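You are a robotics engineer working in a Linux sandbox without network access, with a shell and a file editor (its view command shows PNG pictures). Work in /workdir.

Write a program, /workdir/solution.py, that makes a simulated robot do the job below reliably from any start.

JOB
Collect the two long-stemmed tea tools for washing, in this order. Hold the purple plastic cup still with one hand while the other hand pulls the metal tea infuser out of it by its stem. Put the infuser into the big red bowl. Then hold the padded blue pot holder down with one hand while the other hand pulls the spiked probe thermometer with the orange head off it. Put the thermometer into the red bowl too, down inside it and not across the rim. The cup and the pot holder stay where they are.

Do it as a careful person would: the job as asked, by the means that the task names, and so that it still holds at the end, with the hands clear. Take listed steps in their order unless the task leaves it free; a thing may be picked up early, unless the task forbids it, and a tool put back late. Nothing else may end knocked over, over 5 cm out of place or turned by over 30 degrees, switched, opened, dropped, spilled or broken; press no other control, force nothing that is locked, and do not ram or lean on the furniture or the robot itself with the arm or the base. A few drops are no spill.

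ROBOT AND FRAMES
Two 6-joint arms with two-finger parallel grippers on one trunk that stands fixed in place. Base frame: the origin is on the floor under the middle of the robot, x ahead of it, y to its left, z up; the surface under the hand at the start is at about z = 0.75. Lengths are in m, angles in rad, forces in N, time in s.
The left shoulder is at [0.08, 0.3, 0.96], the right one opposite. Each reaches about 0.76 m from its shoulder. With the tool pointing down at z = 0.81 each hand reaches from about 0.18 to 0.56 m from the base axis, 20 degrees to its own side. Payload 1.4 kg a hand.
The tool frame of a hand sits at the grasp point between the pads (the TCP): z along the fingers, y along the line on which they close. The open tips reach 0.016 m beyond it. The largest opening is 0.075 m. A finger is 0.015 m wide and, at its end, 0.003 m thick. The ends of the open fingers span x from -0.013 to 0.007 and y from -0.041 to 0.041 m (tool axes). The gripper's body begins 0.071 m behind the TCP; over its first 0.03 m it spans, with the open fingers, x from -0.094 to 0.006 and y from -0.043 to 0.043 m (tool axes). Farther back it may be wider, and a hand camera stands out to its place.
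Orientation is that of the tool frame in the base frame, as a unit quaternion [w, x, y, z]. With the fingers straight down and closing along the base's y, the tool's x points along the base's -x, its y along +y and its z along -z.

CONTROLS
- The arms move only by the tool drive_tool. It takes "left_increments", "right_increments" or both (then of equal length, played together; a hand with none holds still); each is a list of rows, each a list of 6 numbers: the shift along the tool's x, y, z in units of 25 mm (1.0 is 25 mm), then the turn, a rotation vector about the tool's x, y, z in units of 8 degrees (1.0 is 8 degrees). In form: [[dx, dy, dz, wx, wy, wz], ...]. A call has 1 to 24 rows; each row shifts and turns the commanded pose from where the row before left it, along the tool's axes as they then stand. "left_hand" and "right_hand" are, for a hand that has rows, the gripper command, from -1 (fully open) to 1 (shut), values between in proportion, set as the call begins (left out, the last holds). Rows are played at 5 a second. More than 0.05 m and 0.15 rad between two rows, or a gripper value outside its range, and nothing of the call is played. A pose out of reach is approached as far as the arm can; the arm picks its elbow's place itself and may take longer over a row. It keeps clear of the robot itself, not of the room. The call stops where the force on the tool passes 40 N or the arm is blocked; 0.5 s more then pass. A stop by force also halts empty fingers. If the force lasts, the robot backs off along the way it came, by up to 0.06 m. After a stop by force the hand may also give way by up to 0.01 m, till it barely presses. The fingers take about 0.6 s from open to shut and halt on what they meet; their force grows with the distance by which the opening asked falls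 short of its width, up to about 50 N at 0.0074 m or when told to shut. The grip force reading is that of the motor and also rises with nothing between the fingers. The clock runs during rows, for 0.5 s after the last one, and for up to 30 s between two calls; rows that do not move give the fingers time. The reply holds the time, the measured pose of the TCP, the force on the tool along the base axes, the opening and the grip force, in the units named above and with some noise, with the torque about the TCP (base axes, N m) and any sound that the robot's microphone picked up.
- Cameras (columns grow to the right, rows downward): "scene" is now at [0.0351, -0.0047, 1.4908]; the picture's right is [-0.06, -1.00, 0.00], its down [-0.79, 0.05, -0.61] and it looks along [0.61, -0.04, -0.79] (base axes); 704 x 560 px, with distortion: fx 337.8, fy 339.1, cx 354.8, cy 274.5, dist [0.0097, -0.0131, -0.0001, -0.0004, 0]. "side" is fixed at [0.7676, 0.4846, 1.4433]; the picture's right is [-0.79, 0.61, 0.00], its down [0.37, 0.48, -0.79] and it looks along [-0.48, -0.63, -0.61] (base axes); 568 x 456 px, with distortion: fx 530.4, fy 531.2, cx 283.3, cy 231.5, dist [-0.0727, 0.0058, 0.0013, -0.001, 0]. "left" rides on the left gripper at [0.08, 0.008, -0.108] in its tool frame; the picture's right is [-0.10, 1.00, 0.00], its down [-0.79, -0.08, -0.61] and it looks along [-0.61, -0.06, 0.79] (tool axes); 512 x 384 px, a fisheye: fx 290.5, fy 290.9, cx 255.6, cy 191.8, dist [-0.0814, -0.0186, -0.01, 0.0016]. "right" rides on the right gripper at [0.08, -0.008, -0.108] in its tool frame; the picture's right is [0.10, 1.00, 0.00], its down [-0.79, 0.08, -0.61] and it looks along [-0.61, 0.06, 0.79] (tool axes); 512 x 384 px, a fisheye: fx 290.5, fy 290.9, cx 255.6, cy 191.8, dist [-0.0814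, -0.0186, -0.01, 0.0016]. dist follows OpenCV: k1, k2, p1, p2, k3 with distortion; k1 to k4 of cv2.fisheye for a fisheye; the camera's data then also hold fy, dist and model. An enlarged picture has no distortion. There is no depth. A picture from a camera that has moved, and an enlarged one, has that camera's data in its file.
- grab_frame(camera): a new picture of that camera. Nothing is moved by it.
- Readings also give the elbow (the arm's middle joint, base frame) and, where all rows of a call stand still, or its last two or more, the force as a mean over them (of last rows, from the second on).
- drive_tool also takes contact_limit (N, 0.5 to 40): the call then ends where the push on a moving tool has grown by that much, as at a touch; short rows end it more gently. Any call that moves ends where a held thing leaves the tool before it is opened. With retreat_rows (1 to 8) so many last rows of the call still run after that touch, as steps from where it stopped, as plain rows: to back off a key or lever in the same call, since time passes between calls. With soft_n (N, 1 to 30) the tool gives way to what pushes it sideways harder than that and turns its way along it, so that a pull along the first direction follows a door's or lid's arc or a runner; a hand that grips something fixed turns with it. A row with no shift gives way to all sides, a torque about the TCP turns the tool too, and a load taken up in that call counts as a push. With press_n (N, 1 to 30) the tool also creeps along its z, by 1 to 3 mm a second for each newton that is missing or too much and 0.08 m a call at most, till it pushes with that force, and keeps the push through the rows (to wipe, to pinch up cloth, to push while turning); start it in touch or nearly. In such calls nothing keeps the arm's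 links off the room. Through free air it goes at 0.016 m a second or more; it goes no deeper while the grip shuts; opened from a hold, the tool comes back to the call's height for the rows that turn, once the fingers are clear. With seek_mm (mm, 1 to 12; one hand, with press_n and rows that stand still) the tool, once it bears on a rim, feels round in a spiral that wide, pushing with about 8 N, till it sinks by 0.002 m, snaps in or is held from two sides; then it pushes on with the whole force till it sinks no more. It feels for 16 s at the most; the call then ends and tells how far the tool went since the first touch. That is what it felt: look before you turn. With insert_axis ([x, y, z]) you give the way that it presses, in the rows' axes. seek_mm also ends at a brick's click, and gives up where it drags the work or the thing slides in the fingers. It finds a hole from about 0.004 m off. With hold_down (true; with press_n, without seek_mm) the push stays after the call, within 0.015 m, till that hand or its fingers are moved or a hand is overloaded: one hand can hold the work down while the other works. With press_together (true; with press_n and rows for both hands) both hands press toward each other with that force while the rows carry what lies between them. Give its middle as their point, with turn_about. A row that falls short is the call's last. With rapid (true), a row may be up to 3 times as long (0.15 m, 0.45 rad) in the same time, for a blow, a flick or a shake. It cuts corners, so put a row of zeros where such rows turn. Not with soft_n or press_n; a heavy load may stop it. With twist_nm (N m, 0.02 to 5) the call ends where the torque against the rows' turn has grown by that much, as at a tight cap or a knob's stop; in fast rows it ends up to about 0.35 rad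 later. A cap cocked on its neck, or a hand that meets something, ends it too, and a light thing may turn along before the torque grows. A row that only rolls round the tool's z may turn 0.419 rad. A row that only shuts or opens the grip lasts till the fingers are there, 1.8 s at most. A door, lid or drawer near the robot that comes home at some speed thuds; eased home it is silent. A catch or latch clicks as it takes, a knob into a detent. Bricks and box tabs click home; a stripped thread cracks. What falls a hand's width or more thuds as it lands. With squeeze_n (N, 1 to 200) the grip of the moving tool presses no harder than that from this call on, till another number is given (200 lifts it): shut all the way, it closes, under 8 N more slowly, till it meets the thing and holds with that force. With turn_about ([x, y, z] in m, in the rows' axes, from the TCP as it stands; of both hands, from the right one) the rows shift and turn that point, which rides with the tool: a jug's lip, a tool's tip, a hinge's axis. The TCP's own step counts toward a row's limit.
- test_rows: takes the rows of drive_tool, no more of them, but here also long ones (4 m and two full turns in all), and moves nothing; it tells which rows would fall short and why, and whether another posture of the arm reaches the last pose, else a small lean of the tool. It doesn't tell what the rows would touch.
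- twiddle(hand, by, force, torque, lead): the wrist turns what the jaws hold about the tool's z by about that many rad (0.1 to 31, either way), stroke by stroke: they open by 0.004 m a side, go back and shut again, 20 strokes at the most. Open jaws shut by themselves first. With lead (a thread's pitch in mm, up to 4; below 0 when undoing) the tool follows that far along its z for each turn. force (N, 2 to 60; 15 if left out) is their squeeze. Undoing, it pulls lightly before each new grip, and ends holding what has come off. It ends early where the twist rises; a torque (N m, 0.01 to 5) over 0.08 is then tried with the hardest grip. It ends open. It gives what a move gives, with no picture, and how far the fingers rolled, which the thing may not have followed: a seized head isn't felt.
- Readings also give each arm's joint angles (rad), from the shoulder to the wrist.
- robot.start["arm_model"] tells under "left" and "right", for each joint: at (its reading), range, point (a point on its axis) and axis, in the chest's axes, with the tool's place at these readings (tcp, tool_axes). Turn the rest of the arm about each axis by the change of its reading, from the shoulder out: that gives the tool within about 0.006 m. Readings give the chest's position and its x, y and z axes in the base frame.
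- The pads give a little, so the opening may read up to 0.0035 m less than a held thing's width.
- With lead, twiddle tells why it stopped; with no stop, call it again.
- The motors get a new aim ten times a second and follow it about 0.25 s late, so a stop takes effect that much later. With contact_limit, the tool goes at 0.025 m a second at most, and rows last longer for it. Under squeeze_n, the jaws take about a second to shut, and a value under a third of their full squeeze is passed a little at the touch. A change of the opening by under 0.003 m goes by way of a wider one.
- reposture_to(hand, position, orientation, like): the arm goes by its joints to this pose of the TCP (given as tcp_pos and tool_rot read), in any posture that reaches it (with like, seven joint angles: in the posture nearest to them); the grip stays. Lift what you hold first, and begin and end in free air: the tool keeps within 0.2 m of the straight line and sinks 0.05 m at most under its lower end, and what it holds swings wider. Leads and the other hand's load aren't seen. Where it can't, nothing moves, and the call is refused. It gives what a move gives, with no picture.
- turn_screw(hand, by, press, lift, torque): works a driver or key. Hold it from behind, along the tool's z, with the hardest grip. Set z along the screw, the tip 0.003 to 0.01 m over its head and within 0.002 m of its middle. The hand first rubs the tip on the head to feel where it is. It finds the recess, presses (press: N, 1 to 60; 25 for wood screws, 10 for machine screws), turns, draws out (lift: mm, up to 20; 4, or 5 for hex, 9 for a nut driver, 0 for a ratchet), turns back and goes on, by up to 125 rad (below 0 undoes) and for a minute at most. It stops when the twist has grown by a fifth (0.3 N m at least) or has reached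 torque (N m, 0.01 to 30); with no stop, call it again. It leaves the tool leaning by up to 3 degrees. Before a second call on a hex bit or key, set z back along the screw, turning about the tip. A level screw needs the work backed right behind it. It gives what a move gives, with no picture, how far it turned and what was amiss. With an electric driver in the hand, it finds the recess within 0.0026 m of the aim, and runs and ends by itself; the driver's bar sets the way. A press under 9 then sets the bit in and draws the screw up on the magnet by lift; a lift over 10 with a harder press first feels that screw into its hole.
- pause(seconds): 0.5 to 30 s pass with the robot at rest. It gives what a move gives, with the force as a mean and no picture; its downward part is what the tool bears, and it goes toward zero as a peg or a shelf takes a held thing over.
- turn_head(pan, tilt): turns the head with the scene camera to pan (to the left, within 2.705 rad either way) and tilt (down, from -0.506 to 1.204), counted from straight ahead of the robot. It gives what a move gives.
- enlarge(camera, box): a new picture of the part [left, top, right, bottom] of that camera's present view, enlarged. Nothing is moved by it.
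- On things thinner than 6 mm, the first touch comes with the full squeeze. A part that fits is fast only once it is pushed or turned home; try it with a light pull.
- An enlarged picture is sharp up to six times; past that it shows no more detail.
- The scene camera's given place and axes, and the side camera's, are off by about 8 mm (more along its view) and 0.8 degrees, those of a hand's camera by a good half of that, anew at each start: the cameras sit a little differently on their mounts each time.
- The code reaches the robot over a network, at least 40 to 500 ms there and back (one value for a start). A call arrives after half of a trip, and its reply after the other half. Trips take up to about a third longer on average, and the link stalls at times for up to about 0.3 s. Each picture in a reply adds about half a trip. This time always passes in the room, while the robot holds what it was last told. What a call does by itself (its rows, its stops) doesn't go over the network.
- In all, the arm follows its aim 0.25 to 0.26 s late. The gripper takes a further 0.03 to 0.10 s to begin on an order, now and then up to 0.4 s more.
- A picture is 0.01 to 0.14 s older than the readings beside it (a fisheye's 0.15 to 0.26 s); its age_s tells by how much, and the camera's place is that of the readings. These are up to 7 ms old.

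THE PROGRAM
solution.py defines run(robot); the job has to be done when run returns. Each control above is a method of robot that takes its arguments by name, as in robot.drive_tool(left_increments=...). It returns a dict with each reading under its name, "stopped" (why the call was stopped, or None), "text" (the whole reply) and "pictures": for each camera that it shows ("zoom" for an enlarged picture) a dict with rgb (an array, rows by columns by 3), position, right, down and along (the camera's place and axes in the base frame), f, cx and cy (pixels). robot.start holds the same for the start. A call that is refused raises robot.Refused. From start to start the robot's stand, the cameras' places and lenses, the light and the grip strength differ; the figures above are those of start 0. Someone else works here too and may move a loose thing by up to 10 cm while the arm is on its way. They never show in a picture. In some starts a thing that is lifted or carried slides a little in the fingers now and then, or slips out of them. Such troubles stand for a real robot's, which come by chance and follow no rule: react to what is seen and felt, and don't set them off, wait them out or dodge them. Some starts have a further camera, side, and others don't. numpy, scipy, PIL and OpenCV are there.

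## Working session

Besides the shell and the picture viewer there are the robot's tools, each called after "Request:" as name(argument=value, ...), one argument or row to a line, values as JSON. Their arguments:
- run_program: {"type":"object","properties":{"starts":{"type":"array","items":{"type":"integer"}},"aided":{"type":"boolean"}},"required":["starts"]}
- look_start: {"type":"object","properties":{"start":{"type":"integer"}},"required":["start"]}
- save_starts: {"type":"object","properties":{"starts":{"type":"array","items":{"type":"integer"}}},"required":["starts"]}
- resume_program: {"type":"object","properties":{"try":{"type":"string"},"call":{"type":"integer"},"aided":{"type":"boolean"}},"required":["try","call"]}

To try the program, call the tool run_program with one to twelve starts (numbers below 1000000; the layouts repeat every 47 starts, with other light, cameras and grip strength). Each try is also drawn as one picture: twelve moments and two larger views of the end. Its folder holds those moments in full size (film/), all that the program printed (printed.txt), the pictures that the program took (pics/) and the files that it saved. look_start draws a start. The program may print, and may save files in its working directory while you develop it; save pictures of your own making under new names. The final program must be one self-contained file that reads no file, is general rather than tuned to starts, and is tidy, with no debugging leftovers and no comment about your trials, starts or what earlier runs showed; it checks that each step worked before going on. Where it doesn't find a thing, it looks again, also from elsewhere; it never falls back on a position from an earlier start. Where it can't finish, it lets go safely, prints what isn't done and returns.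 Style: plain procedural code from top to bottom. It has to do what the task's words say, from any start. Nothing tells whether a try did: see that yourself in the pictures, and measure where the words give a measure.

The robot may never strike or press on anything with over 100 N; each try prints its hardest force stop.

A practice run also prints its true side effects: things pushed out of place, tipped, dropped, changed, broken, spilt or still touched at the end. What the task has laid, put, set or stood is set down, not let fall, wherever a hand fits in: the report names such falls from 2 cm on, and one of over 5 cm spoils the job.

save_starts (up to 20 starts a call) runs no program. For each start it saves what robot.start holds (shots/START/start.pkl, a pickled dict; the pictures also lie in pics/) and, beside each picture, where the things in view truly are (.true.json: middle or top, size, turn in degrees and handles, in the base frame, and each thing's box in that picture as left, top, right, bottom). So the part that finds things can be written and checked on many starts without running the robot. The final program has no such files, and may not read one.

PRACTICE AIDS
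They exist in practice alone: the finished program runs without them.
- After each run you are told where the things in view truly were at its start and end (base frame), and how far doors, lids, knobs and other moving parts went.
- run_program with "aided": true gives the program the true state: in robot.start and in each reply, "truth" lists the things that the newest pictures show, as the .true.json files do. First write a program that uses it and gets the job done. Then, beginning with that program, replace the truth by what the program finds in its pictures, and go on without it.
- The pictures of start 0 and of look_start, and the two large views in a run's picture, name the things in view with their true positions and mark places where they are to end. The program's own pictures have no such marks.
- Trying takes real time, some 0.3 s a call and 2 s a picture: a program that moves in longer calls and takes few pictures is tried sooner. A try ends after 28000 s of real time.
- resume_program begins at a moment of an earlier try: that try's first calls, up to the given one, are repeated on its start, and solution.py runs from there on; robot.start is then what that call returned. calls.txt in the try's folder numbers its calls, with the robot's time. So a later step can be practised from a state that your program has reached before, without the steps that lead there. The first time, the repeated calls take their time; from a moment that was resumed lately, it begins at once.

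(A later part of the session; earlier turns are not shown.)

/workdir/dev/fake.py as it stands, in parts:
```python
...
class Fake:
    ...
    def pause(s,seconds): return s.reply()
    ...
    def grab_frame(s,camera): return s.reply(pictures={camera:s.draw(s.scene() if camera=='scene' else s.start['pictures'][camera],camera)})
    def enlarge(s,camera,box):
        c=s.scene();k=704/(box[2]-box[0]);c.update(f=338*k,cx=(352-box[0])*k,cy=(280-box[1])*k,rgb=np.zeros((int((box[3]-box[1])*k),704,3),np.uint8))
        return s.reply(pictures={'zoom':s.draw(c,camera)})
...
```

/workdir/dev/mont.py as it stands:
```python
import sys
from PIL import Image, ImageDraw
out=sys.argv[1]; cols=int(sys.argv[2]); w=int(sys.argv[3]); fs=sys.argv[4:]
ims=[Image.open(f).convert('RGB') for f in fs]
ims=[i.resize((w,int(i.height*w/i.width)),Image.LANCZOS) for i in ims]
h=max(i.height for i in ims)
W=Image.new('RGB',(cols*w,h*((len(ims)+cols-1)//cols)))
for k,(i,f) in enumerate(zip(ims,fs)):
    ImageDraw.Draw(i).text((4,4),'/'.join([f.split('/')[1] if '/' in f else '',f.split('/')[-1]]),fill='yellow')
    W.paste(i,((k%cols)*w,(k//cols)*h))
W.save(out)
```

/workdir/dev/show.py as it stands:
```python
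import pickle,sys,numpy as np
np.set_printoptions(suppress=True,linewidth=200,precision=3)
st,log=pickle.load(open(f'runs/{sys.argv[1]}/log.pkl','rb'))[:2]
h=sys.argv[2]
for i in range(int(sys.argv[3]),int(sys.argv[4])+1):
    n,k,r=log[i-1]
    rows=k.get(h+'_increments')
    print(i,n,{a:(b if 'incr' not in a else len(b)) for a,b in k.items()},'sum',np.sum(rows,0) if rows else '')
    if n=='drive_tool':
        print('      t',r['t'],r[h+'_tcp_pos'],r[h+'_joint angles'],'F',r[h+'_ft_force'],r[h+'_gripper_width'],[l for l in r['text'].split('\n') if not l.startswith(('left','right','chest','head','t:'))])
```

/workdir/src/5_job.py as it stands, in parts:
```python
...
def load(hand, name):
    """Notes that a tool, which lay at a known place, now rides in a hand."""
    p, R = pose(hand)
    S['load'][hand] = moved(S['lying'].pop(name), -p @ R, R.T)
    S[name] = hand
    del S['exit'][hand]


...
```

```bash
cd /workdir && python3 dev/c1.py 011_start2 | cut -c1-200; python3 dev/q3.py 011_start2;  python3 dev/show.py 011_start2 left 7 9 | cut -c1-300; cut -c1-200 runs/011_start0/printed.txt | head -40
```

```text
011_start2
1 l q [-0.24 -0.01  1.75  1.15  1.51 -0.23] chain-read [ 0.1 -0.2 -0.1] cmd-read [-0.  1.  3.] [-0.2 -0.6 -0.2] aim q3 1.74 miss 0.0 sv 0.091 [1.92, -2.443] 
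2 r q [-0.24 -0.01  1.74  1.15  1.51 -0.23] chain-read [-0.  -0.3  0.1] cmd-read [-1. -0.  2.] [ 0.5 -0.5  0.2] aim q3 1.75 miss 0.0 sv 0.091 [2.443, -1.92] 
6 l q [-0.24 -0.01  1.75  1.15  1.51 -0.23] chain-read [-0.1 -0.  -0.3] cmd-read [0. 1. 3.] [-0.2 -0.6 -0.2] aim q3 1.74 miss 0.0 sv 0.091 [1.92, -2.443] 
7 l q [-0.11  1.04  0.61  1.29  0.71 -1.6 ] chain-read [ 0.2 -0.   0.5] cmd-read [-39.  -7.  -9.] [-2.  11.2 -0.4] aim q3 0.57 miss 0.0 sv 0.019 [0.349, 0.0] 
9 l q [-0.09  1.13  0.87  1.17  0.44 -1.58] chain-read [ 0.4  0.1 -0.2] cmd-read [-1. -3.  5.] [-0.6 -0.4 -0.2] aim q3 0.89 miss 0.0 sv 0.027 [0.349, -0.698] 
10 l q [-0.24  0.09  1.38  1.45  1.53 -0.3 ] chain-read [-0.3 -0.1 -0.1] cmd-read [0. 2. 2.] [ 0.3 -0.4  0.6] aim q3 1.38 miss 0.0 sv 0.078 [1.745, -2.443] 
14 l q [-0.24  0.09  1.38  1.45  1.53 -0.3 ] chain-read [-0.1 -0.1 -0. ] cmd-read [1. 2. 2.] [ 0.3 -0.4  0.5] aim q3 1.38 miss 0.0 sv 0.078 [1.745, -2.443] 
15 l q [-0.12  1.    0.56  1.27  0.72 -1.76] chain-read [-0.1 -0.1  0.1] cmd-read [-48.  -9. -17.] [-2.4 13.8 -0.4] aim q3 0.56 miss 0.0 sv 0.018 [0.175, 0.0] 
16 l q [-0.24 -0.06  1.71  1.08  1.53 -0.28] chain-read [ 0.5 -0.   0.1] cmd-read [-2.  1.  2.] [ 0.2 -0.3  0.5] aim q3 1.71 miss 0.0 sv 0.087 [1.745, -2.443] 
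20 l q [-0.24 -0.06  1.72  1.08  1.53 -0.28] chain-read [ 0.3 -0.1 -0.3] cmd-read [-2.  1.  3.] [ 0.1 -0.3  0.3] aim q3 1.72 miss 0.0 sv 0.087 [1.745, -2.443] 
21 l q [-0.12  0.99  0.6   1.29  0.71 -1.74] chain-read [-0.  -0.4  0. ] cmd-read [-39.  -8. -10.] [-2.  10.9 -0.5] aim q3 0.58 miss 0.0 sv 0.020 [0.175, 0.0] 
23 l q [-0.09  1.08  0.94  1.13  0.45 -1.59] chain-read [0.3 0.4 0.4] cmd-read [-3. -3.  3.] [-0.8  0.2 -0.3] aim q3 0.94 miss 0.0 sv 0.029 [0.349, -0.698] 
24 l q [-0.24  0.04  1.43  1.44  1.54 -0.29] chain-read [0.2 0.2 0.3] cmd-read [-0.  2.  1.] [ 0.1 -0.2  0.4] aim q3 1.43 miss 0.0 sv 0.082 [1.745, -2.443] 
011_start2
0 l q [-0.    0.46  1.63  1.04  1.57 -0.  ] dp [-3.  0.  6.] dR [0.3 4.9 1.8] dq [-0.    0.06 -0.1   0.13  0.01  0.03] elb [ 0.  0. -0.] c 6 bh sd 4.1 1.0
0 r q [-0.    0.47  1.63  1.04  1.57 -0.  ] dp [ -6. -11.  15.] dR [ 3.   4.1 -3.4] dq [-0.06  0.03 -0.09  0.13 -0.05  0.  ] elb [ 0. -0.  0.] c 34 cb sd 4.6 1.5
8 l q [-0.11  1.04  0.61  1.29  0.71 -1.6 ] dp [-19.  -1. -33.] dR [-1.7 11.1  0.8] dq [-0.    0.17 -0.22  0.24 -0.01  0.02] elb [-0. -0. -1.] c 16 cbh sd 1.2 0.3
22 l q [-0.12  0.99  0.6   1.29  0.71 -1.74] dp [-16.   0. -35.] dR [-1.8 10.5  1. ] dq [-0.01  0.15 -0.18  0.2  -0.01  0.02] elb [-0.  0.  0.] c 19 cbh sd 1.4 0.3
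7 drive_tool {'left_increments': 18} sum [-6.978  3.016  6.722  4.77  -3.134  9.875]
      t 19.6 [0.6095, 0.2631, 0.9233] [-0.11, 1.04, 0.0, 0.606, 1.288, 0.714, -1.6] F [-16.8, -7.0, -6.3] 0.075 []
8 grab_frame {'camera': 'left'} sum 
9 drive_tool {'left_increments': 6} sum [ 1.181 -0.169  2.974  0.172 -1.896 -0.212]
      t 21.9 [0.572, 0.2148, 0.8423] [-0.091, 1.126, 0.0, 0.869, 1.169, 0.445, -1.581] F [9.4, 4.2, -1.6] 0.075 []
   [5] scene dtcp  {'cup': [-26, -4, 0], 'bowl': [-34, 14, 1], 'pad': [28, -1, 0], 'head': [-14, -2, 0]} [(26, {'cup': 0.4, 'bowl': 0.6, 'pad': 0.4, 'head': 0.2})] 1 
STEP at call 5 cup out t 7.1
plan_pull [-87.031  25.525   0.068  79.15   12.015] 0.37
   [8] left dtcp [-2.0, 4.0, -3.0] {'cup': [-8, -5, 1], 'bowl': [-5, -5, -1], 'head': [-7, -5, 0]} [(12, {'cup': 0.2, 'bowl': 0.4, 'head': 0.3})] 1 
   [10] left dtcp [0.0, 2.0, 0.0] {'cup': [-1, 1, 0], 'bowl': [-1, 0, 0]} [(10, {'cup': 0.5, 'bowl': 0.3})] 1 
   [13] right dtcp [-3.0, 1.0, 0.0] {'cup': [1, 1, 0], 'bowl': [2, 1, 0]} [(8, {'cup': 0.4, 'bowl': 0.2})] 1 
   [15] right dtcp [-2.0, -0.0, 3.0] {'cup': [0, 1, 0]} [(5, {'cup': 0.4})] 1 
plan_pull [-90.035  25.361   0.068  81.347  12.753] 0.36
   [17] left dtcp [-1.0, 0.0, -1.0] {'cup': [0, 0, 0], 'bowl': [0, 0, 0]} [(10, {'cup': 0.4, 'bowl': 0.5})] 1 
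   [18-18] straight right [0.606 0.047 0.87 ] err [-0.3  1.8 -1. ] [ 0.2 -0.2  0.5] room 0.030 gap 0.048
   [19] right dtcp [0.0, -5.0, -1.0] {'cup': [0, 1, 0]} [(7, {'cup': 0.3})] 1 
   [20-22] straight right [0.606 0.048 0.864] err [-0.9  1.  -1. ] [-0.   0.   0.2] room 0.030 gap 0.048
   [24-24] straight left [0.607 0.095 0.818] err [-2.2 -1.6 -2.2] [-0.1  0.4  0. ] room 0.018 gap 0.032
   [25] left dtcp [-0.0, 1.0, 1.0] {'cup': [0, -1, 0], 'bowl': [0, 0, 0]} [(18, {'cup': 0.5, 'bowl': 0.4})] 1 
   [26-26] straight left [0.607 0.066 0.818] err [ 0.1 -3.3  1. ] [-0.6 -0.3 -0.6] room 0.019 gap 0.020
cup width 0.069
   [28] right dtcp [0.0, 1.0, -0.0] {'cup': [-1, 0, 0]} [(2, {'cup': 0.3})] 1 
   [29-29] straight right [0.605 0.047 0.864] err [ 0.7 -0.2  0.5] [ 0.1 -0.4 -0. ] room 0.030 gap 0.019
stem width 0.0142
   [32-32] straight right [0.606 0.047 0.982] err [-1.2 -1.2 -5.7] [-0.2  0.5 -0. ] room 0.030 gap 0.013
STEP at call 36 right out t 68.6
lay [85.659 28.499  0.    -0.036] 0.2
   [38] right dtcp [4.0, 0.0, 2.0] {'cup': [0, 0, 0], 'bowl': [0, 1, 0]} [(9, {'cup': 0.5, 'bowl': 0.2})] 1 
   [39-39] straight right [ 0.451 -0.122  0.876] err [-1.3 -1.1  2.1] [-0.  -0.3 -0. ] room 0.030 gap 0.373
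   [40] right dtcp [0.0, 1.0, 1.0] {'cup': [0, 0, 0], 'bowl': [0, 0, 0]} [(13, {'cup': 0.5, 'bowl': 0.5})] 1 
   [41-41] straight right [ 0.451 -0.119  0.85 ] err [ 1.2  2.9 -0.1] [ 0.7 -0.8  0.5] room 0.030 gap 0.375
   lower 0.004 [ 0.0014  0.0055 -0.0006] [-3.3, -0.9, 1.8]
   lower -0.002 [0.0012 0.003  0.0005] [-0.5, -0.3, 3.1]
   lower -0.008 [ 0.0004  0.0044 -0.0008] [0.0, 0.8, 3.2]
   [45] TRUTH MOVED popcorn bowl [0.448, -0.156, 0.805] [0.447, -0.16, 0.805]
   lower -0.014 [-0.0005  0.0022 -0.0005] [-0.9, -0.5, 2.1]
STEP at call 52 bowl out t 97.6
   [53] scene dtcp  {'cup': [-1, 1, 0], 'bowl': [-3, -10, 2], 'pad': [1, -1, 0], 'head': [1, -1, 0]} [(57, {'cup': 0.4, 'bowl': 1.5, 'pad': 0.5, 'head': 0.1})] 5 [(57, {'cup': 0.4, 'bowl': 1.4, 'pad':
plan_lift [  -0.062    0.062   41.069   75.465 -122.066   65.861] 0.32
   [57] right dtcp [-3.0, -1.0, -2.0] {'bowl': [1, 0, -2], 'pad': [-1, -1, 1], 'head': [0, 1, -1]} [(30, {'bowl': 0.7, 'pad': 0.4, 'head': 1.1})] 1 
   [58] scene dtcp  {'cup': [0, 0, 0], 'bowl': [0, 0, 0], 'pad': [1, 0, 0], 'head': [0, -1, 0]} [(21, {'cup': 0.5, 'bowl': 0.4, 'pad': 0.3, 'head': 0.0})] 1 
   [59-59] straight right [0.361 0.003 0.787] err [-1.6  0.9 -1. ] [-0.6 -0.2 -0. ] room 0.030 gap 0.265
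press [-0.002  -0.0004 -0.0011] [-0.003  0.037  0.     0.016  0.046 -0.024  0.013] [-1.5, -1.8, 6.0]
   [63] left dtcp [1.0, -2.0, -1.0] {'cup': [0, 0, 0], 'bowl': [1, 0, -1], 'head': [0, 0, 0]} [(13, {'cup': 0.6, 'bowl': 0.4, 'head': 0.4})] 1 
   [65] left dtcp [1.0, -1.0, 0.0] {'cup': [0, 0, 0], 'bowl': [0, 0, 0], 'head': [0, 0, 0]} [(9, {'cup': 0.5, 'bowl': 0.4, 'head': 0.3})] 1 
```

View /workdir/runs/011_start0/film.png

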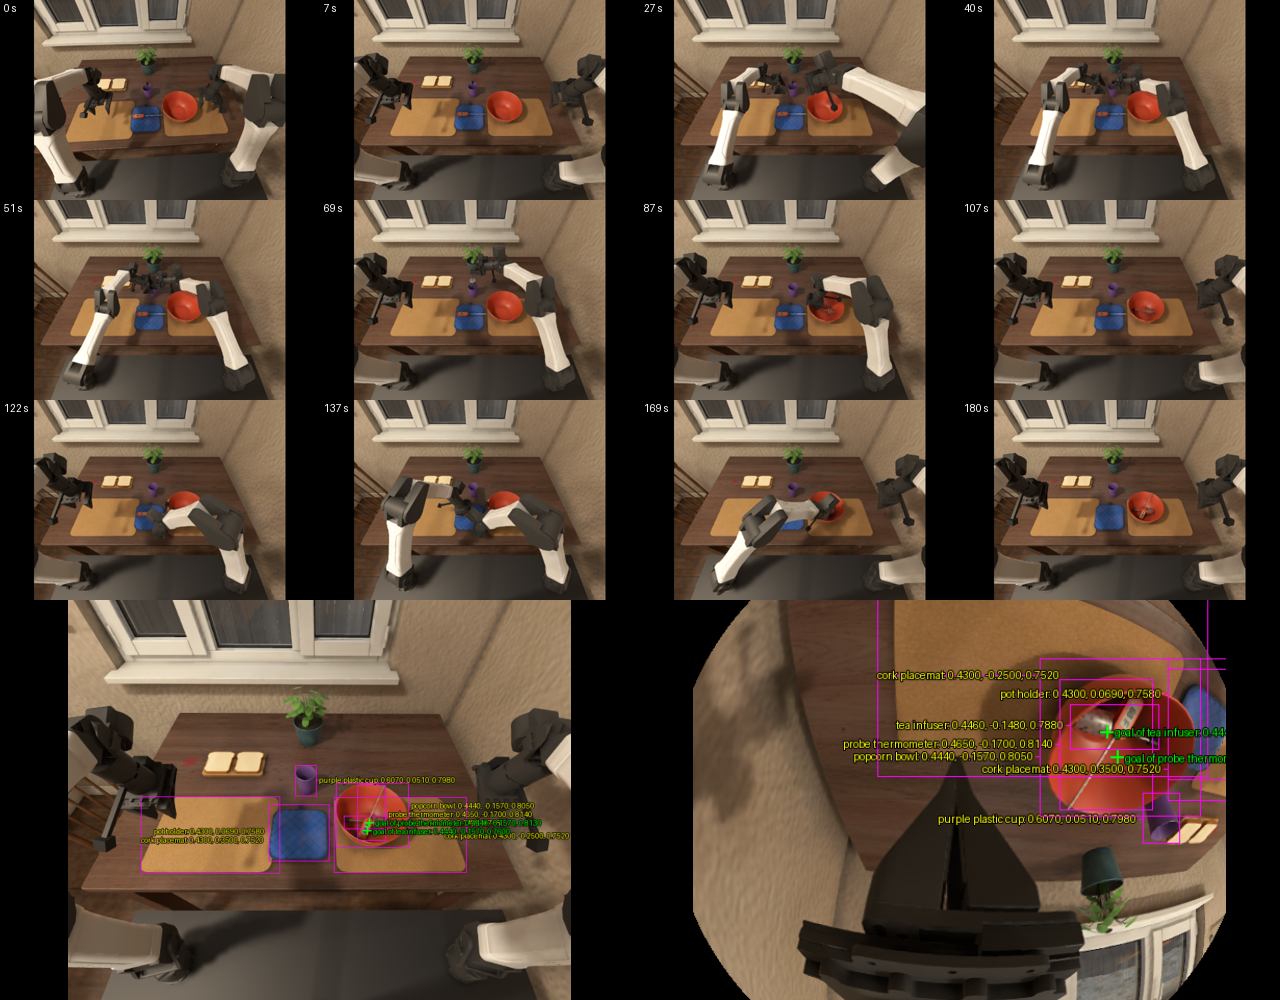

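```bash
cd /workdir && cat > solution.py <<'EOF'
import numpy as np, pickle, time
from scipy.spatial.transform import Rotation
def run(robot):
    np.set_printoptions(suppress=True, linewidth=200, precision=3)
    print(robot.start['text'])
    r=robot.test_rows(left_increments=[[0.0]*6]);print(r.keys(),r['text'])
    for i in range(14):
        r=robot.grab_frame(camera='left');p=r['pictures']['left']
        print(p['position'],p['right'],p['age_s'])
        time.sleep(0.013)
    for i in range(4):
        r=robot.pause(seconds=0.5+0.03*i);print(r['t'],r['left_tcp_pos'],r['left_joint angles'],r['left_ft_force'],r['left_ft_torque'],r['stopped'])
    robot.enlarge(camera='scene',box=[150,170,400,370])
    robot.enlarge(camera='scene',box=[150,170,400,370])
EOF
```

```text
(no output)
```

Request:
resume_program(
  try="011_start2",
  call=7,
  aided=true,
)

```text
start 2: the program ran to its end; ended at 27 s after 21 calls; force stops 0; side effects: none; picture: runs/012_start2/film.png
truly, at the start (base frame, m): purple plastic cup middle [0.61, 0.15, 0.798], turned -90.0 degrees; tea infuser middle [0.61, 0.15, 0.824], turned -90.0 degrees; popcorn bowl top [0.45, -0.05, 0.76], turned -90.0 degrees; pot holder middle [0.43, 0.169, 0.758], turned -90.0 degrees; probe thermometer middle [0.43, 0.156, 0.77], turned -90.0 degrees; popcorn bowl middle [0.45, -0.05, 0.805], turned -90.0 degrees; cork placemat middle [0.43, 0.45, 0.752], turned -90.0 degrees; cork placemat middle [0.43, -0.15, 0.752], turned -90.0 degrees; slice of bread middle [0.729, 0.386, 0.771]; bread board middle [0.73, 0.445, 0.757], turned -90.0 degrees; slice of bread middle [0.729, 0.504, 0.771]
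truly, at the end (base frame, m): purple plastic cup middle [0.61, 0.15, 0.798], turned -90.0 degrees; tea infuser middle [0.61, 0.15, 0.824], turned -90.0 degrees; popcorn bowl top [0.45, -0.05, 0.76], turned -90.0 degrees; pot holder middle [0.43, 0.169, 0.758], turned -90.0 degrees; probe thermometer middle [0.43, 0.156, 0.77], turned -90.0 degrees; popcorn bowl middle [0.45, -0.05, 0.805], turned -90.0 degrees; slice of bread middle [0.729, 0.386, 0.771]; bread board middle [0.73, 0.445, 0.757], turned -90.0 degrees; cork placemat middle [0.43, 0.45, 0.752], turned -90.0 degrees; slice of bread middle [0.729, 0.504, 0.771]; basil plant middle [0.889, 0.155, 0.865], turned -90.0 degrees; cork placemat middle [0.43, -0.15, 0.752], turned -90.0 degrees
t: 19.6
left_tcp_pos: [0.6096, 0.2629, 0.9233]
left_tool_rot: [0.373, 0.645, 0.636, -0.201]
left_ft_force: [-16.2, -6.2, -5.7]
left_mean force: [-15.36, -5.66, -6.43]
left_ft_torque: [0.21, -1.35, 0.02]
left_gripper_width: 0.075
left_grip_force: 0.1
left_joint angles: [-0.11, 1.04, 0.0, 0.606, 1.288, 0.714, -1.6]
left_elbow: [0.306, 0.327, 1.0932]
right_tcp_pos: [0.3406, -0.3705, 0.9994]
right_tool_rot: [0.132, 0.0, 0.991, -0.003]
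right_ft_force: [1.4, 0.1, 1.0]
right_mean force: [2.33, 0.06, 0.52]
right_ft_torque: [-0.03, 0.04, -0.04]
right_gripper_width: 0.075
right_grip_force: 0.0
right_joint angles: [-0.244, -0.009, 0.0, 1.745, 1.147, 1.513, -0.236]
right_elbow: [0.077, -0.3042, 1.2239]
left joints allow a turn about the tool's z of: [0.349, 0.0]
chest position: [0.0, -0.0001, 0.9599]
chest axes: [[1.0, 0.0, 0.0], [0.0, 1.0, 0.0], [0.0, 0.0, 1.0]]
head pan, tilt: [0.0, 0.918]
dict_keys(['stopped', 'text', 'every row is in reach', 'truth', 'pictures']) every row is in reach
[0.603 0.397 0.935] [0.955 0.022 0.296] 0.232
[0.603 0.397 0.936] [0.955 0.022 0.297] 0.203
[0.603 0.397 0.935] [0.955 0.022 0.297] 0.216
[0.603 0.397 0.936] [0.955 0.022 0.297] 0.22
[0.604 0.397 0.938] [0.953 0.021 0.304] 0.223
[0.604 0.397 0.938] [0.952 0.021 0.304] 0.226
[0.604 0.397 0.938] [0.952 0.021 0.304] 0.23
[0.604 0.397 0.938] [0.952 0.021 0.304] 0.2
[0.604 0.397 0.938] [0.952 0.021 0.304] 0.203
[0.604 0.397 0.938] [0.952 0.021 0.304] 0.207
[0.604 0.397 0.938] [0.952 0.021 0.304] 0.2
[0.604 0.397 0.938] [0.952 0.021 0.304] 0.214
[0.604 0.397 0.938] [0.952 0.021 0.304] 0.217
[0.604 0.397 0.938] [0.952 0.021 0.304] 0.221
23.2 [0.6112, 0.2631, 0.9256] [-0.11, 1.042, 0.0, 0.599, 1.288, 0.714, -1.6] [-15.2, -6.5, -6.3] [0.23, -1.35, 0.03] None
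24.3 [0.6112, 0.2631, 0.9256] [-0.11, 1.042, 0.0, 0.599, 1.288, 0.714, -1.6] [-14.9, -5.9, -5.3] [0.2, -1.35, 0.0] None
25.5 [0.6113, 0.263, 0.9256] [-0.11, 1.042, 0.0, 0.597, 1.288, 0.714, -1.6] [-14.7, -6.4, -6.5] [0.17, -1.34, 0.05] None
26.7 [0.6113, 0.263, 0.9256] [-0.108, 1.042, 0.0, 0.597, 1.288, 0.714, -1.6] [-15.1, -6.5, -5.4] [0.23, -1.37, 0.05] None
```

```bash
cd /workdir && ls runs/012_start2/pics; python3 dev/mont.py dev/m.png 3 512 $(ls runs/012_start2/pics/*left.png | sed -n '1p;2p;7p;14p') runs/012_start2/pics/*zoom*.png
```

```text
012_left.json
012_left.png
013_left.json
013_left.png
014_left.json
014_left.png
015_left.json
015_left.png
016_left.json
016_left.png
018_left.json
018_left.png
019_left.json
019_left.png
020_left.json
020_left.png
021_left.json
021_left.png
022_left.json
022_left.png
023_left.json
023_left.png
024_left.json
024_left.png
025_left.json
025_left.png
026_left.json
026_left.png
032_zoom.json
032_zoom.png
033_zoom.json
033_zoom.png
```

View /workdir/dev/m.png

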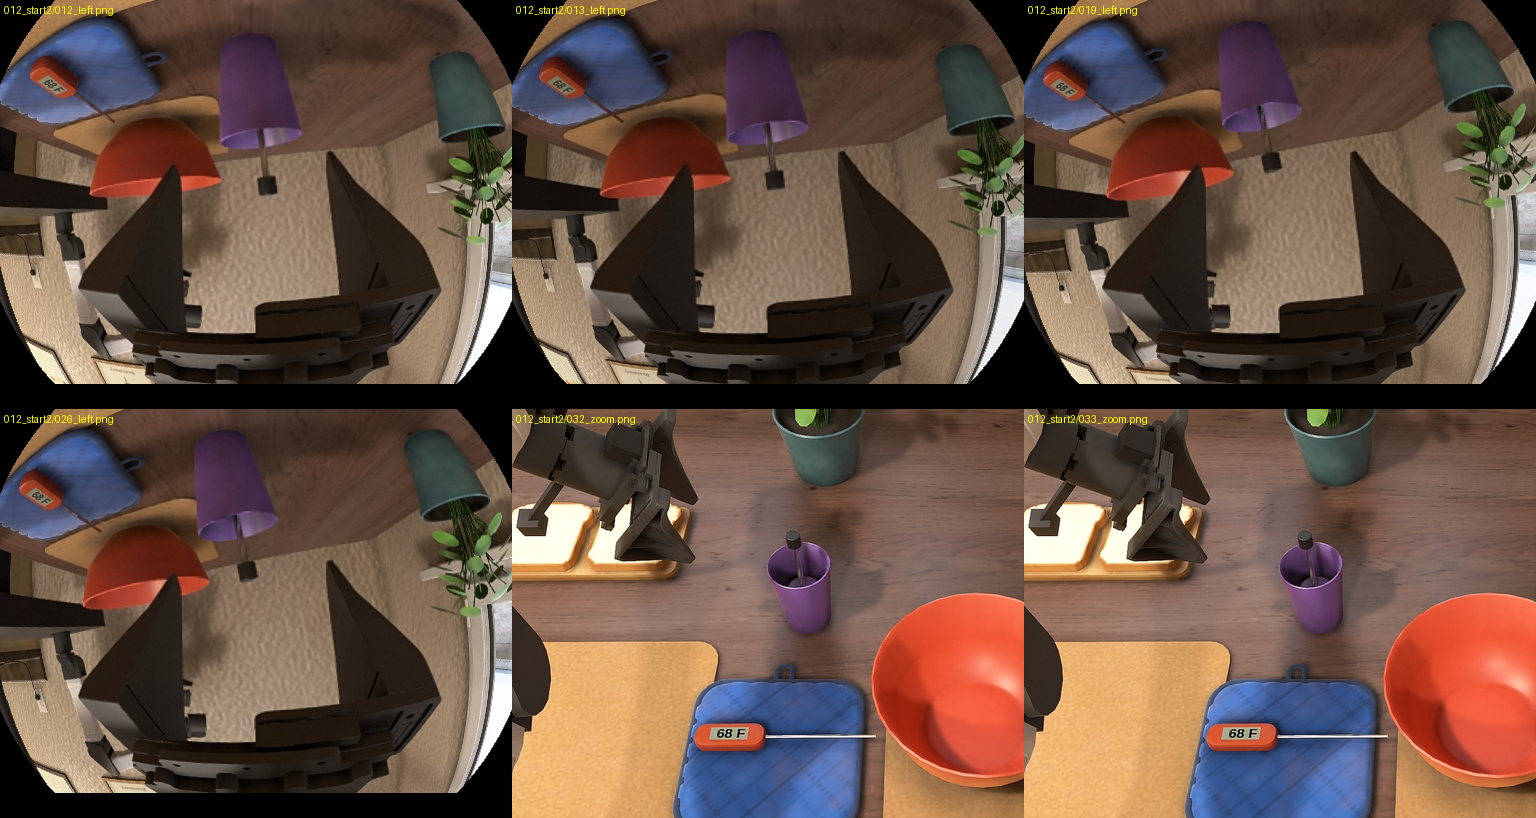

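```bash
cd /workdir && cat > dev/j1.py <<'EOF'
import sys;A=sys.argv[1:];sys.argv=sys.argv[:1]
import pickle,numpy as np
from scipy.spatial.transform import Rotation
np.set_printoptions(suppress=True,linewidth=200,precision=2)
def rot(qq):return Rotation.from_quat(np.roll(qq,-1)).as_matrix()
for run in A:
    st,log=pickle.load(open(f'runs/{run}/log.pkl','rb'))[:2];print(run);now=st;lastmove={}
    pr=open(f'runs/{run}/printed.txt').read().split('\n')
    for i,(n,k,r) in enumerate(log,1):
        if 'left_tcp_pos' in r:now=r
        if n=='grab_frame' and k['camera']!='scene':
            h=k['camera'];p=r['pictures'][h];p0=st['pictures'][h]
            ax=lambda p:np.array([p['right'],p['down'],p['along']])
            off=ax(p0)@(np.array(st[h+'_tcp_pos'])-p0['position'])
            tcp=p['position']+off@ax(p)
            l=[x for x in pr if x.startswith('   [%d] %s dtcp'%(i,h))]
            F=np.array(now[h+'_ft_force']);M=now.get(h+'_mean force')
            print(i,h[0],'jit',(tcp-now[h+'_tcp_pos'])*1000,'q',np.array(now[h+'_joint angles'])[[1,3,4,5]],'F-mean',np.linalg.norm(F-M).round(1) if M else None,p['age_s'],l[0].split('dtcp')[1].split('{')[0] if l else '')
EOF
python3 dev/j1.py 008_start0 008_start2 011_start0 011_start1 011_start2
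```

```text
008_start0
8 l jit [-0.2  -0.12  0.01] q [1.16 0.44 1.15 0.76] F-mean 1.6 0.211  [-15.0, 5.0, -26.0] 
10 l jit [-0.42  0.1  -0.01] q [1.17 0.81 0.73 0.47] F-mean 1.2 0.24  [24.0, 3.0, 35.0] 
17 l jit [0.28 0.02 0.28] q [1.15 0.5  1.13 0.77] F-mean 9.7 0.236  [-13.0, -3.0, -17.0] 
19 l jit [-0.12 -0.05  0.4 ] q [1.28 0.58 0.97 0.46] F-mean 0.7 0.216  [2.0, -1.0, 4.0] 
22 r jit [ 0.08 -0.32 -0.3 ] q [0.21 1.63 0.61 1.55] F-mean 1.5 0.198  [-4.0, 2.0, 1.0] 
24 r jit [ 0.11 -0.41 -0.08] q [0.96 0.77 0.74 0.7 ] F-mean 1.9 0.182  [-1.0, -1.0, 2.0] 
26 r jit [ 0.24 -0.33 -0.25] q [ 1.07  0.99 -0.08  0.55] F-mean 0.1 0.183  [0.0, 0.0, -0.0] 
35 l jit [0.02 0.17 0.15] q [1.13 0.46 1.14 0.73] F-mean 1.2 0.225  [-5.0, 3.0, -15.0] 
37 l jit [-1.76  0.18 -2.38] q [1.35 0.42 1.04 0.45] F-mean 5.2 0.241  [-0.0, -3.0, 7.0] 
40 r jit [-0.06 -0.51 -0.09] q [0.22 1.63 0.59 1.56] F-mean 0.6 0.191  [1.0, -0.0, 1.0] 
42 r jit [-0.13 -0.32 -0.25] q [1.15 0.41 1.   0.66] F-mean 1.2 0.191  [-0.0, -1.0, 1.0] 
44 r jit [-0.09 -0.51 -0.25] q [ 1.07  1.01 -0.1   0.54] F-mean 1.4 0.196  [0.0, 0.0, -0.0] 
008_start2
8 l jit [ 1.5  -0.31  3.29] q [1.17 0.41 1.14 0.74] F-mean 4.2 0.208  [-38.0, 9.0, -45.0] 
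15 l jit [ 0.31 -0.35  3.22] q [1.09 0.39 1.15 0.7 ] F-mean 4.8 0.217  [3.0, -13.0, -16.0] 
23 l jit [ 0.21 -0.15 -0.99] q [1.   0.46 1.12 0.73] F-mean 1.1 0.222  [3.0, -0.0, 0.0] 
011_start0
8 l jit [-0.2   0.23  0.  ] q [1.04 0.61 1.45 0.68] F-mean 2.4 0.233  [-2.0, 4.0, -3.0] 
10 l jit [0.28 0.21 0.12] q [1.18 0.83 0.82 0.47] F-mean 0.8 0.216  [0.0, 2.0, 0.0] 
13 r jit [ 0.16 -0.24 -0.27] q [0.2  1.64 0.6  1.55] F-mean 1.6 0.182  [-3.0, 1.0, 0.0] 
15 r jit [ 0.34 -0.43 -0.35] q [0.94 0.79 0.74 0.71] F-mean 2.0 0.192  [-2.0, -0.0, 3.0] 
17 l jit [0.36 0.22 0.17] q [1.18 0.83 0.82 0.47] F-mean 0.9 0.217  [-1.0, 0.0, -1.0] 
19 r jit [ 0.1  -0.52 -0.4 ] q [ 1.14  1.05 -0.19  0.57] F-mean 1.1 0.207  [0.0, -5.0, -1.0] 
25 l jit [-0.04  0.26  0.33] q [1.31 0.61 0.89 0.46] F-mean 7.6 0.226  [-0.0, 1.0, 1.0] 
28 r jit [ 0.08 -0.13  0.07] q [ 1.14  1.06 -0.22  0.59] F-mean 1.4 0.188  [0.0, 1.0, -0.0] 
31 r jit [ 0.21 -0.14 -0.04] q [ 1.14  1.08 -0.23  0.59] F-mean 0.3 0.186 
33 r jit [-0.16 -0.5  -0.21] q [0.98 0.91 0.1  0.59] F-mean 1.8 0.205 
38 r jit [ 0.22 -0.11  0.  ] q [0.6  1.17 1.22 1.36] F-mean 2.1 0.187  [4.0, 0.0, 2.0] 
40 r jit [ 0.1  -0.34  0.19] q [0.61 1.44 0.96 1.35] F-mean 1.7 0.183  [0.0, 1.0, 1.0] 
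47 r jit [ 0.   -0.38 -0.09] q [0.71 1.51 0.79 1.35] F-mean 1.1 0.198 
49 r jit [-0.1  -0.35 -0.3 ] q [0.72 1.51 0.79 1.35] F-mean 1.1 0.193 
51 r jit [-0.19 -0.18 -0.04] q [0.64 1.36 1.03 1.35] F-mean 0.6 0.201 
57 r jit [ 0.13 -0.33 -0.09] q [0.45 1.88 0.56 1.64] F-mean 0.6 0.199  [-3.0, -1.0, -2.0] 
63 l jit [-0.04 -0.37  0.35] q [0.44 1.71 0.79 1.17] F-mean 0.9 0.212  [1.0, -2.0, -1.0] 
65 l jit [-0.01  0.33 -0.21] q [0.55 1.77 0.6  1.18] F-mean 1.2 0.231  [1.0, -1.0, 0.0] 
68 l jit [-0.24 -0.19  0.25] q [0.63 1.81 0.48 1.18] F-mean 1.2 0.214  [-0.0, 0.0, 0.0] 
70 l jit [-0.1  -0.18  0.1 ] q [0.53 1.76 0.66 1.18] F-mean 1.0 0.221 
75 l jit [-0.18 -0.44  0.31] q [0.66 1.25 0.56 1.85] F-mean 2.8 0.23  [0.0, -1.0, -3.0] 
77 l jit [-0.21 -0.02 -0.24] q [0.71 1.44 0.29 1.86] F-mean 0.7 0.237  [-1.0, -0.0, -1.0] 
82 l jit [-0.19 -0.1   0.01] q [0.79 1.46 0.16 1.86] F-mean 0.4 0.231 
84 l jit [-0.15  0.03 -0.07] q [0.79 1.46 0.16 1.86] F-mean 0.9 0.23 
86 l jit [-0.21 -0.01  0.01] q [0.7  1.34 0.37 1.86] F-mean 1.0 0.237 
011_start1
8 l jit [-0.49 -0.08 -0.06] q [1.07 0.6  1.48 0.68] F-mean 2.4 0.217  [-4.0, 7.0, 1.0] 
10 l jit [-0.47 -0.01  0.25] q [1.33 0.59 0.9  0.52] F-mean 2.2 0.223  [-1.0, 0.0, -0.0] 
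13 r jit [ 0.27 -0.39  0.18] q [0.63 1.03 0.79 1.55] F-mean 2.0 0.201  [-4.0, -7.0, -5.0] 
15 r jit [-0.2  -0.18 -0.13] q [1.08 0.61 0.42 1.06] F-mean 2.8 0.218  [-1.0, 4.0, -4.0] 
17 l jit [-0.2   0.08  0.13] q [1.33 0.59 0.9  0.52] F-mean 0.7 0.197  [0.0, -0.0, -0.0] 
19 r jit [-0.23 -0.33  0.12] q [ 1.45  0.59 -0.43  0.93] F-mean 0.6 0.203  [2.0, -4.0, -1.0] 
25 l jit [-0.66  0.13 -0.19] q [1.29 0.71 0.68 0.54] F-mean 1.5 0.2  [-1.0, 1.0, -0.0] 
28 r jit [-0.15 -0.45  0.31] q [ 1.45  0.62 -0.46  0.94] F-mean 0.6 0.191  [0.0, -0.0, -2.0] 
32 r jit [-0.31 -0.5   0.11] q [ 1.44  0.63 -0.47  0.93] F-mean 0.7 0.196 
34 r jit [-0.21 -0.13 -0.17] q [ 1.22  0.61 -0.22  0.94] F-mean 7.2 0.221 
39 r jit [-0.05  0.04 -0.09] q [0.93 0.61 1.15 1.61] F-mean 1.5 0.214  [-0.0, 3.0, 4.0] 
41 r jit [-0.16 -0.    0.09] q [0.9  0.95 0.85 1.61] F-mean 1.5 0.208  [-1.0, 1.0, 1.0] 
50 r jit [-0.06  0.07  0.21] q [0.99 0.98 0.73 1.61] F-mean 1.5 0.2 
52 r jit [-0.37 -0.08 -0.17] q [0.99 0.98 0.74 1.61] F-mean 1.5 0.199 
54 r jit [-0.05  0.03 -0.12] q [0.97 0.74 0.99 1.62] F-mean 2.6 0.191 
60 r jit [-0.37 -0.3  -0.2 ] q [0.85 1.2  0.8  1.63] F-mean 1.1 0.208  [2.0, -0.0, -3.0] 
66 l jit [-0.67  0.16  0.14] q [0.62 1.43 1.05 1.14] F-mean 2.4 0.209  [2.0, -1.0, 1.0] 
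68 l jit [-0.6  -0.35  0.34] q [0.7  1.52 0.86 1.15] F-mean 1.0 0.227  [-1.0, 0.0, -0.0] 
71 l jit [-0.46  0.21  0.49] q [0.76 1.59 0.74 1.15] F-mean 0.9 0.199  [0.0, 0.0, 1.0] 
73 l jit [-0.4  -0.01  0.08] q [0.67 1.52 0.92 1.15] F-mean 1.1 0.227 
78 l jit [-0.19 -0.2   0.16] q [0.48 1.54 0.48 1.45] F-mean 2.3 0.213  [-2.0, -1.0, -3.0] 
80 l jit [-0.5  -0.18 -0.06] q [0.58 1.65 0.26 1.45] F-mean 1.0 0.2  [-1.0, -2.0, -1.0] 
85 l jit [-0.51 -0.31 -0.02] q [0.66 1.68 0.12 1.46] F-mean 1.0 0.215 
87 l jit [-0.4  -0.22  0.16] q [0.66 1.68 0.12 1.46] F-mean 0.9 0.209 
89 l jit [-0.36 -0.28  0.41] q [0.55 1.57 0.34 1.46] F-mean 1.1 0.224 
011_start2
8 l jit [ 0.69 -0.48  0.25] q [1.04 0.61 1.29 0.71] F-mean 2.0 0.232  [-22.0, -2.0, -33.0] 
22 l jit [ 0.81 -0.16  0.72] q [0.99 0.6  1.29 0.71] F-mean 2.8 0.223  [2.0, 1.0, 1.0] 
```

```bash
cd /workdir && cut -c1-220 runs/011_start1/printed.txt | head -36; python3 - <<'EOF'
import pickle
from PIL import Image
import numpy as np
ims=[]
for run,calls in (('011_start0',(28,31,33,47)),('011_start1',(29,32,34,35,50))):
    st,log=pickle.load(open(f'runs/{run}/log.pkl','rb'))[:2]
    print([(i,k['camera'][0]) for i,(n,k,r) in enumerate(log,1) if n=='grab_frame'])
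EOF
```

```text
   [5] scene dtcp  {'cup': [3, -8, 0], 'bowl': [-10, -1, 0], 'pad': [45, -1, 0], 'head': [8, -1, -1]} [(35, {'cup': 0.4, 'bowl': 0.9, 'pad': 0.3, 'head': 0.5})] 1 
STEP at call 5 cup out t 7.8
plan_pull [-75.817  27.937   0.054  62.079   3.232] 0.84
   [8] left dtcp [-4.0, 7.0, 1.0] {'cup': [5, -11, 0], 'bowl': [3, -10, 0], 'head': [5, -10, 0]} [(13, {'cup': 0.3, 'bowl': 0.3, 'head': 0.5})] 1 
   [10] left dtcp [-1.0, 0.0, -0.0] {'cup': [1, 0, 0], 'bowl': [1, 0, 0]} [(8, {'cup': 0.5, 'bowl': 0.3})] 1 
   [13] right dtcp [-4.0, -7.0, -5.0] {'cup': [0, 0, 0], 'bowl': [0, 0, 0], 'head': [0, 0, 0]} [(28, {'cup': 0.8, 'bowl': 0.4, 'head': 0.8})] 1 
   [15] right dtcp [-1.0, 4.0, -4.0] {'cup': [-1, -2, 0]} [(8, {'cup': 0.4})] 1 
plan_pull [-74.295  27.664   0.054  65.163   4.326] 0.72
   [17] left dtcp [0.0, -0.0, -0.0] {'cup': [0, 1, 0], 'bowl': [0, 0, 0]} [(7, {'cup': 0.5, 'bowl': 0.4})] 1 
   [18-18] straight right [0.653 0.146 0.869] err [-1.5  1.7 -3.5] [-0.  -0.1  0.3] room 0.018 gap 0.046
   [19] right dtcp [2.0, -4.0, -1.0] {'cup': [-1, 0, 0]} [(9, {'cup': 0.5})] 1 
   [20-22] straight right [0.653 0.147 0.862] err [ 0.1 -1.9 -3. ] [-0.4  0.1 -0.3] room 0.013 gap 0.048
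   [24-24] straight left [0.645 0.191 0.804] err [-1.3 -1.7 -1.9] [-0.1 -0.  -0.4] room 0.009 gap 0.035
   [25] left dtcp [-1.0, 1.0, -0.0] {'cup': [0, 0, 0], 'bowl': [-1, 0, 0]} [(15, {'cup': 0.6, 'bowl': 0.4})] 1 
   [26-26] straight left [0.653 0.164 0.804] err [ 2.  -1.2 -1. ] [-0.3 -0.3 -0.1] room 0.010 gap 0.012
cup width 0.0628
   [28] right dtcp [0.0, -0.0, -2.0] {'cup': [-1, -1, 0]} [(10, {'cup': 0.5})] 1 
   [29-30] straight right [0.652 0.145 0.862] err [-0.5 -1.1 -1.4] [-0.1  0.2  0.1] room 0.014 gap 0.007
stem width 0.005
   [33-33] straight right [0.653 0.145 0.983] err [-5.2 -0.6 -6.5] [-0.3  0.8 -0.2] room 0.030 gap 0.005
STEP at call 37 right out t 77.7
lay [22.32  25.904  0.    -0.456] 0.17
   [39] right dtcp [-0.0, 3.0, 4.0] {'cup': [1, 0, 0], 'bowl': [0, 0, 0]} [(14, {'cup': 0.6, 'bowl': 0.4})] 1 
   [40-40] straight right [ 0.52  -0.038  0.872] err [ 1.8  1.9 -0.4] [ 0.2 -0.2  0. ] room 0.030 gap 0.317
   [41] right dtcp [-1.0, 1.0, 1.0] {'cup': [0, 0, 0], 'bowl': [1, 0, 0]} [(12, {'cup': 0.6, 'bowl': 0.2})] 1 
   [42-44] straight right [ 0.523 -0.037  0.846] err [ 1.  -0.5  0.5] [ 0.1 -0.1 -0.1] room 0.030 gap 0.320
   lower 0.004 [0.0011 0.0024 0.0012] [-0.5, -1.0, 0.9]
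   lower -0.002 [ 0.0006 -0.0002 -0.0011] [-6.1, -3.5, -0.3]
   lower -0.008 [-0.0005 -0.      0.0026] [-3.1, -1.9, 1.6]
   lower -0.014 [ 0.     -0.      0.0044] [-1.6, -0.1, 2.4]
STEP at call 55 bowl out t 114.4
   [56] scene dtcp  {'cup': [1, 0, 0], 'bowl': [1, 0, 0], 'pad': [1, 0, 0], 'head': [1, 0, 0]} [(34, {'cup': 0.5, 'bowl': 0.8, 'pad': 0.3, 'head': 0.3})] 1 
plan_lift [  -0.062    0.053   37.423   74.677 -119.087   65.277] 0.31
   [60] right dtcp [2.0, -0.0, -3.0] {'bowl': [0, 0, 0], 'pad': [0, -1, 1], 'head': [0, 0, 0]} [(12, {'bowl': 0.3, 'pad': 0.4, 'head': 0.5})] 1 
   [61] scene dtcp  {'cup': [0, 0, 0], 'bowl': [0, 0, 0], 'pad': [0, 0, 0]} [(47, {'cup': 0.3, 'bowl': 0.5, 'pad': 0.3})] 4 [(46, {'cup': 0.3, 'bowl': 0.5, 'pad': 0.1})]
   [62-62] straight right [0.415 0.102 0.788] err [-2.7 -2.  -3.4] [-0.4  0.1  0.2] room 0.030 gap 0.169
[(4, 's'), (8, 'l'), (10, 'l'), (13, 'r'), (15, 'r'), (17, 'l'), (19, 'r'), (25, 'l'), (28, 'r'), (31, 'r'), (33, 'r'), (38, 'r'), (40, 'r'), (47, 'r'), (49, 'r'), (51, 'r'), (57, 'r'), (63, 'l'), (65, 'l'), (68, 'l'), (70, 'l'), (75, 'l'), (77, 'l'), (82, 'l'), (84, 'l'), (86, 'l')]
[(4, 's'), (8, 'l'), (10, 'l'), (13, 'r'), (15, 'r'), (17, 'l'), (19, 'r'), (25, 'l'), (28, 'r'), (32, 'r'), (34, 'r'), (39, 'r'), (41, 'r'), (50, 'r'), (52, 'r'), (54, 'r'), (60, 'r'), (66, 'l'), (68, 'l'), (71, 'l'), (73, 'l'), (78, 'l'), (80, 'l'), (85, 'l'), (87, 'l'), (89, 'l')]
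```

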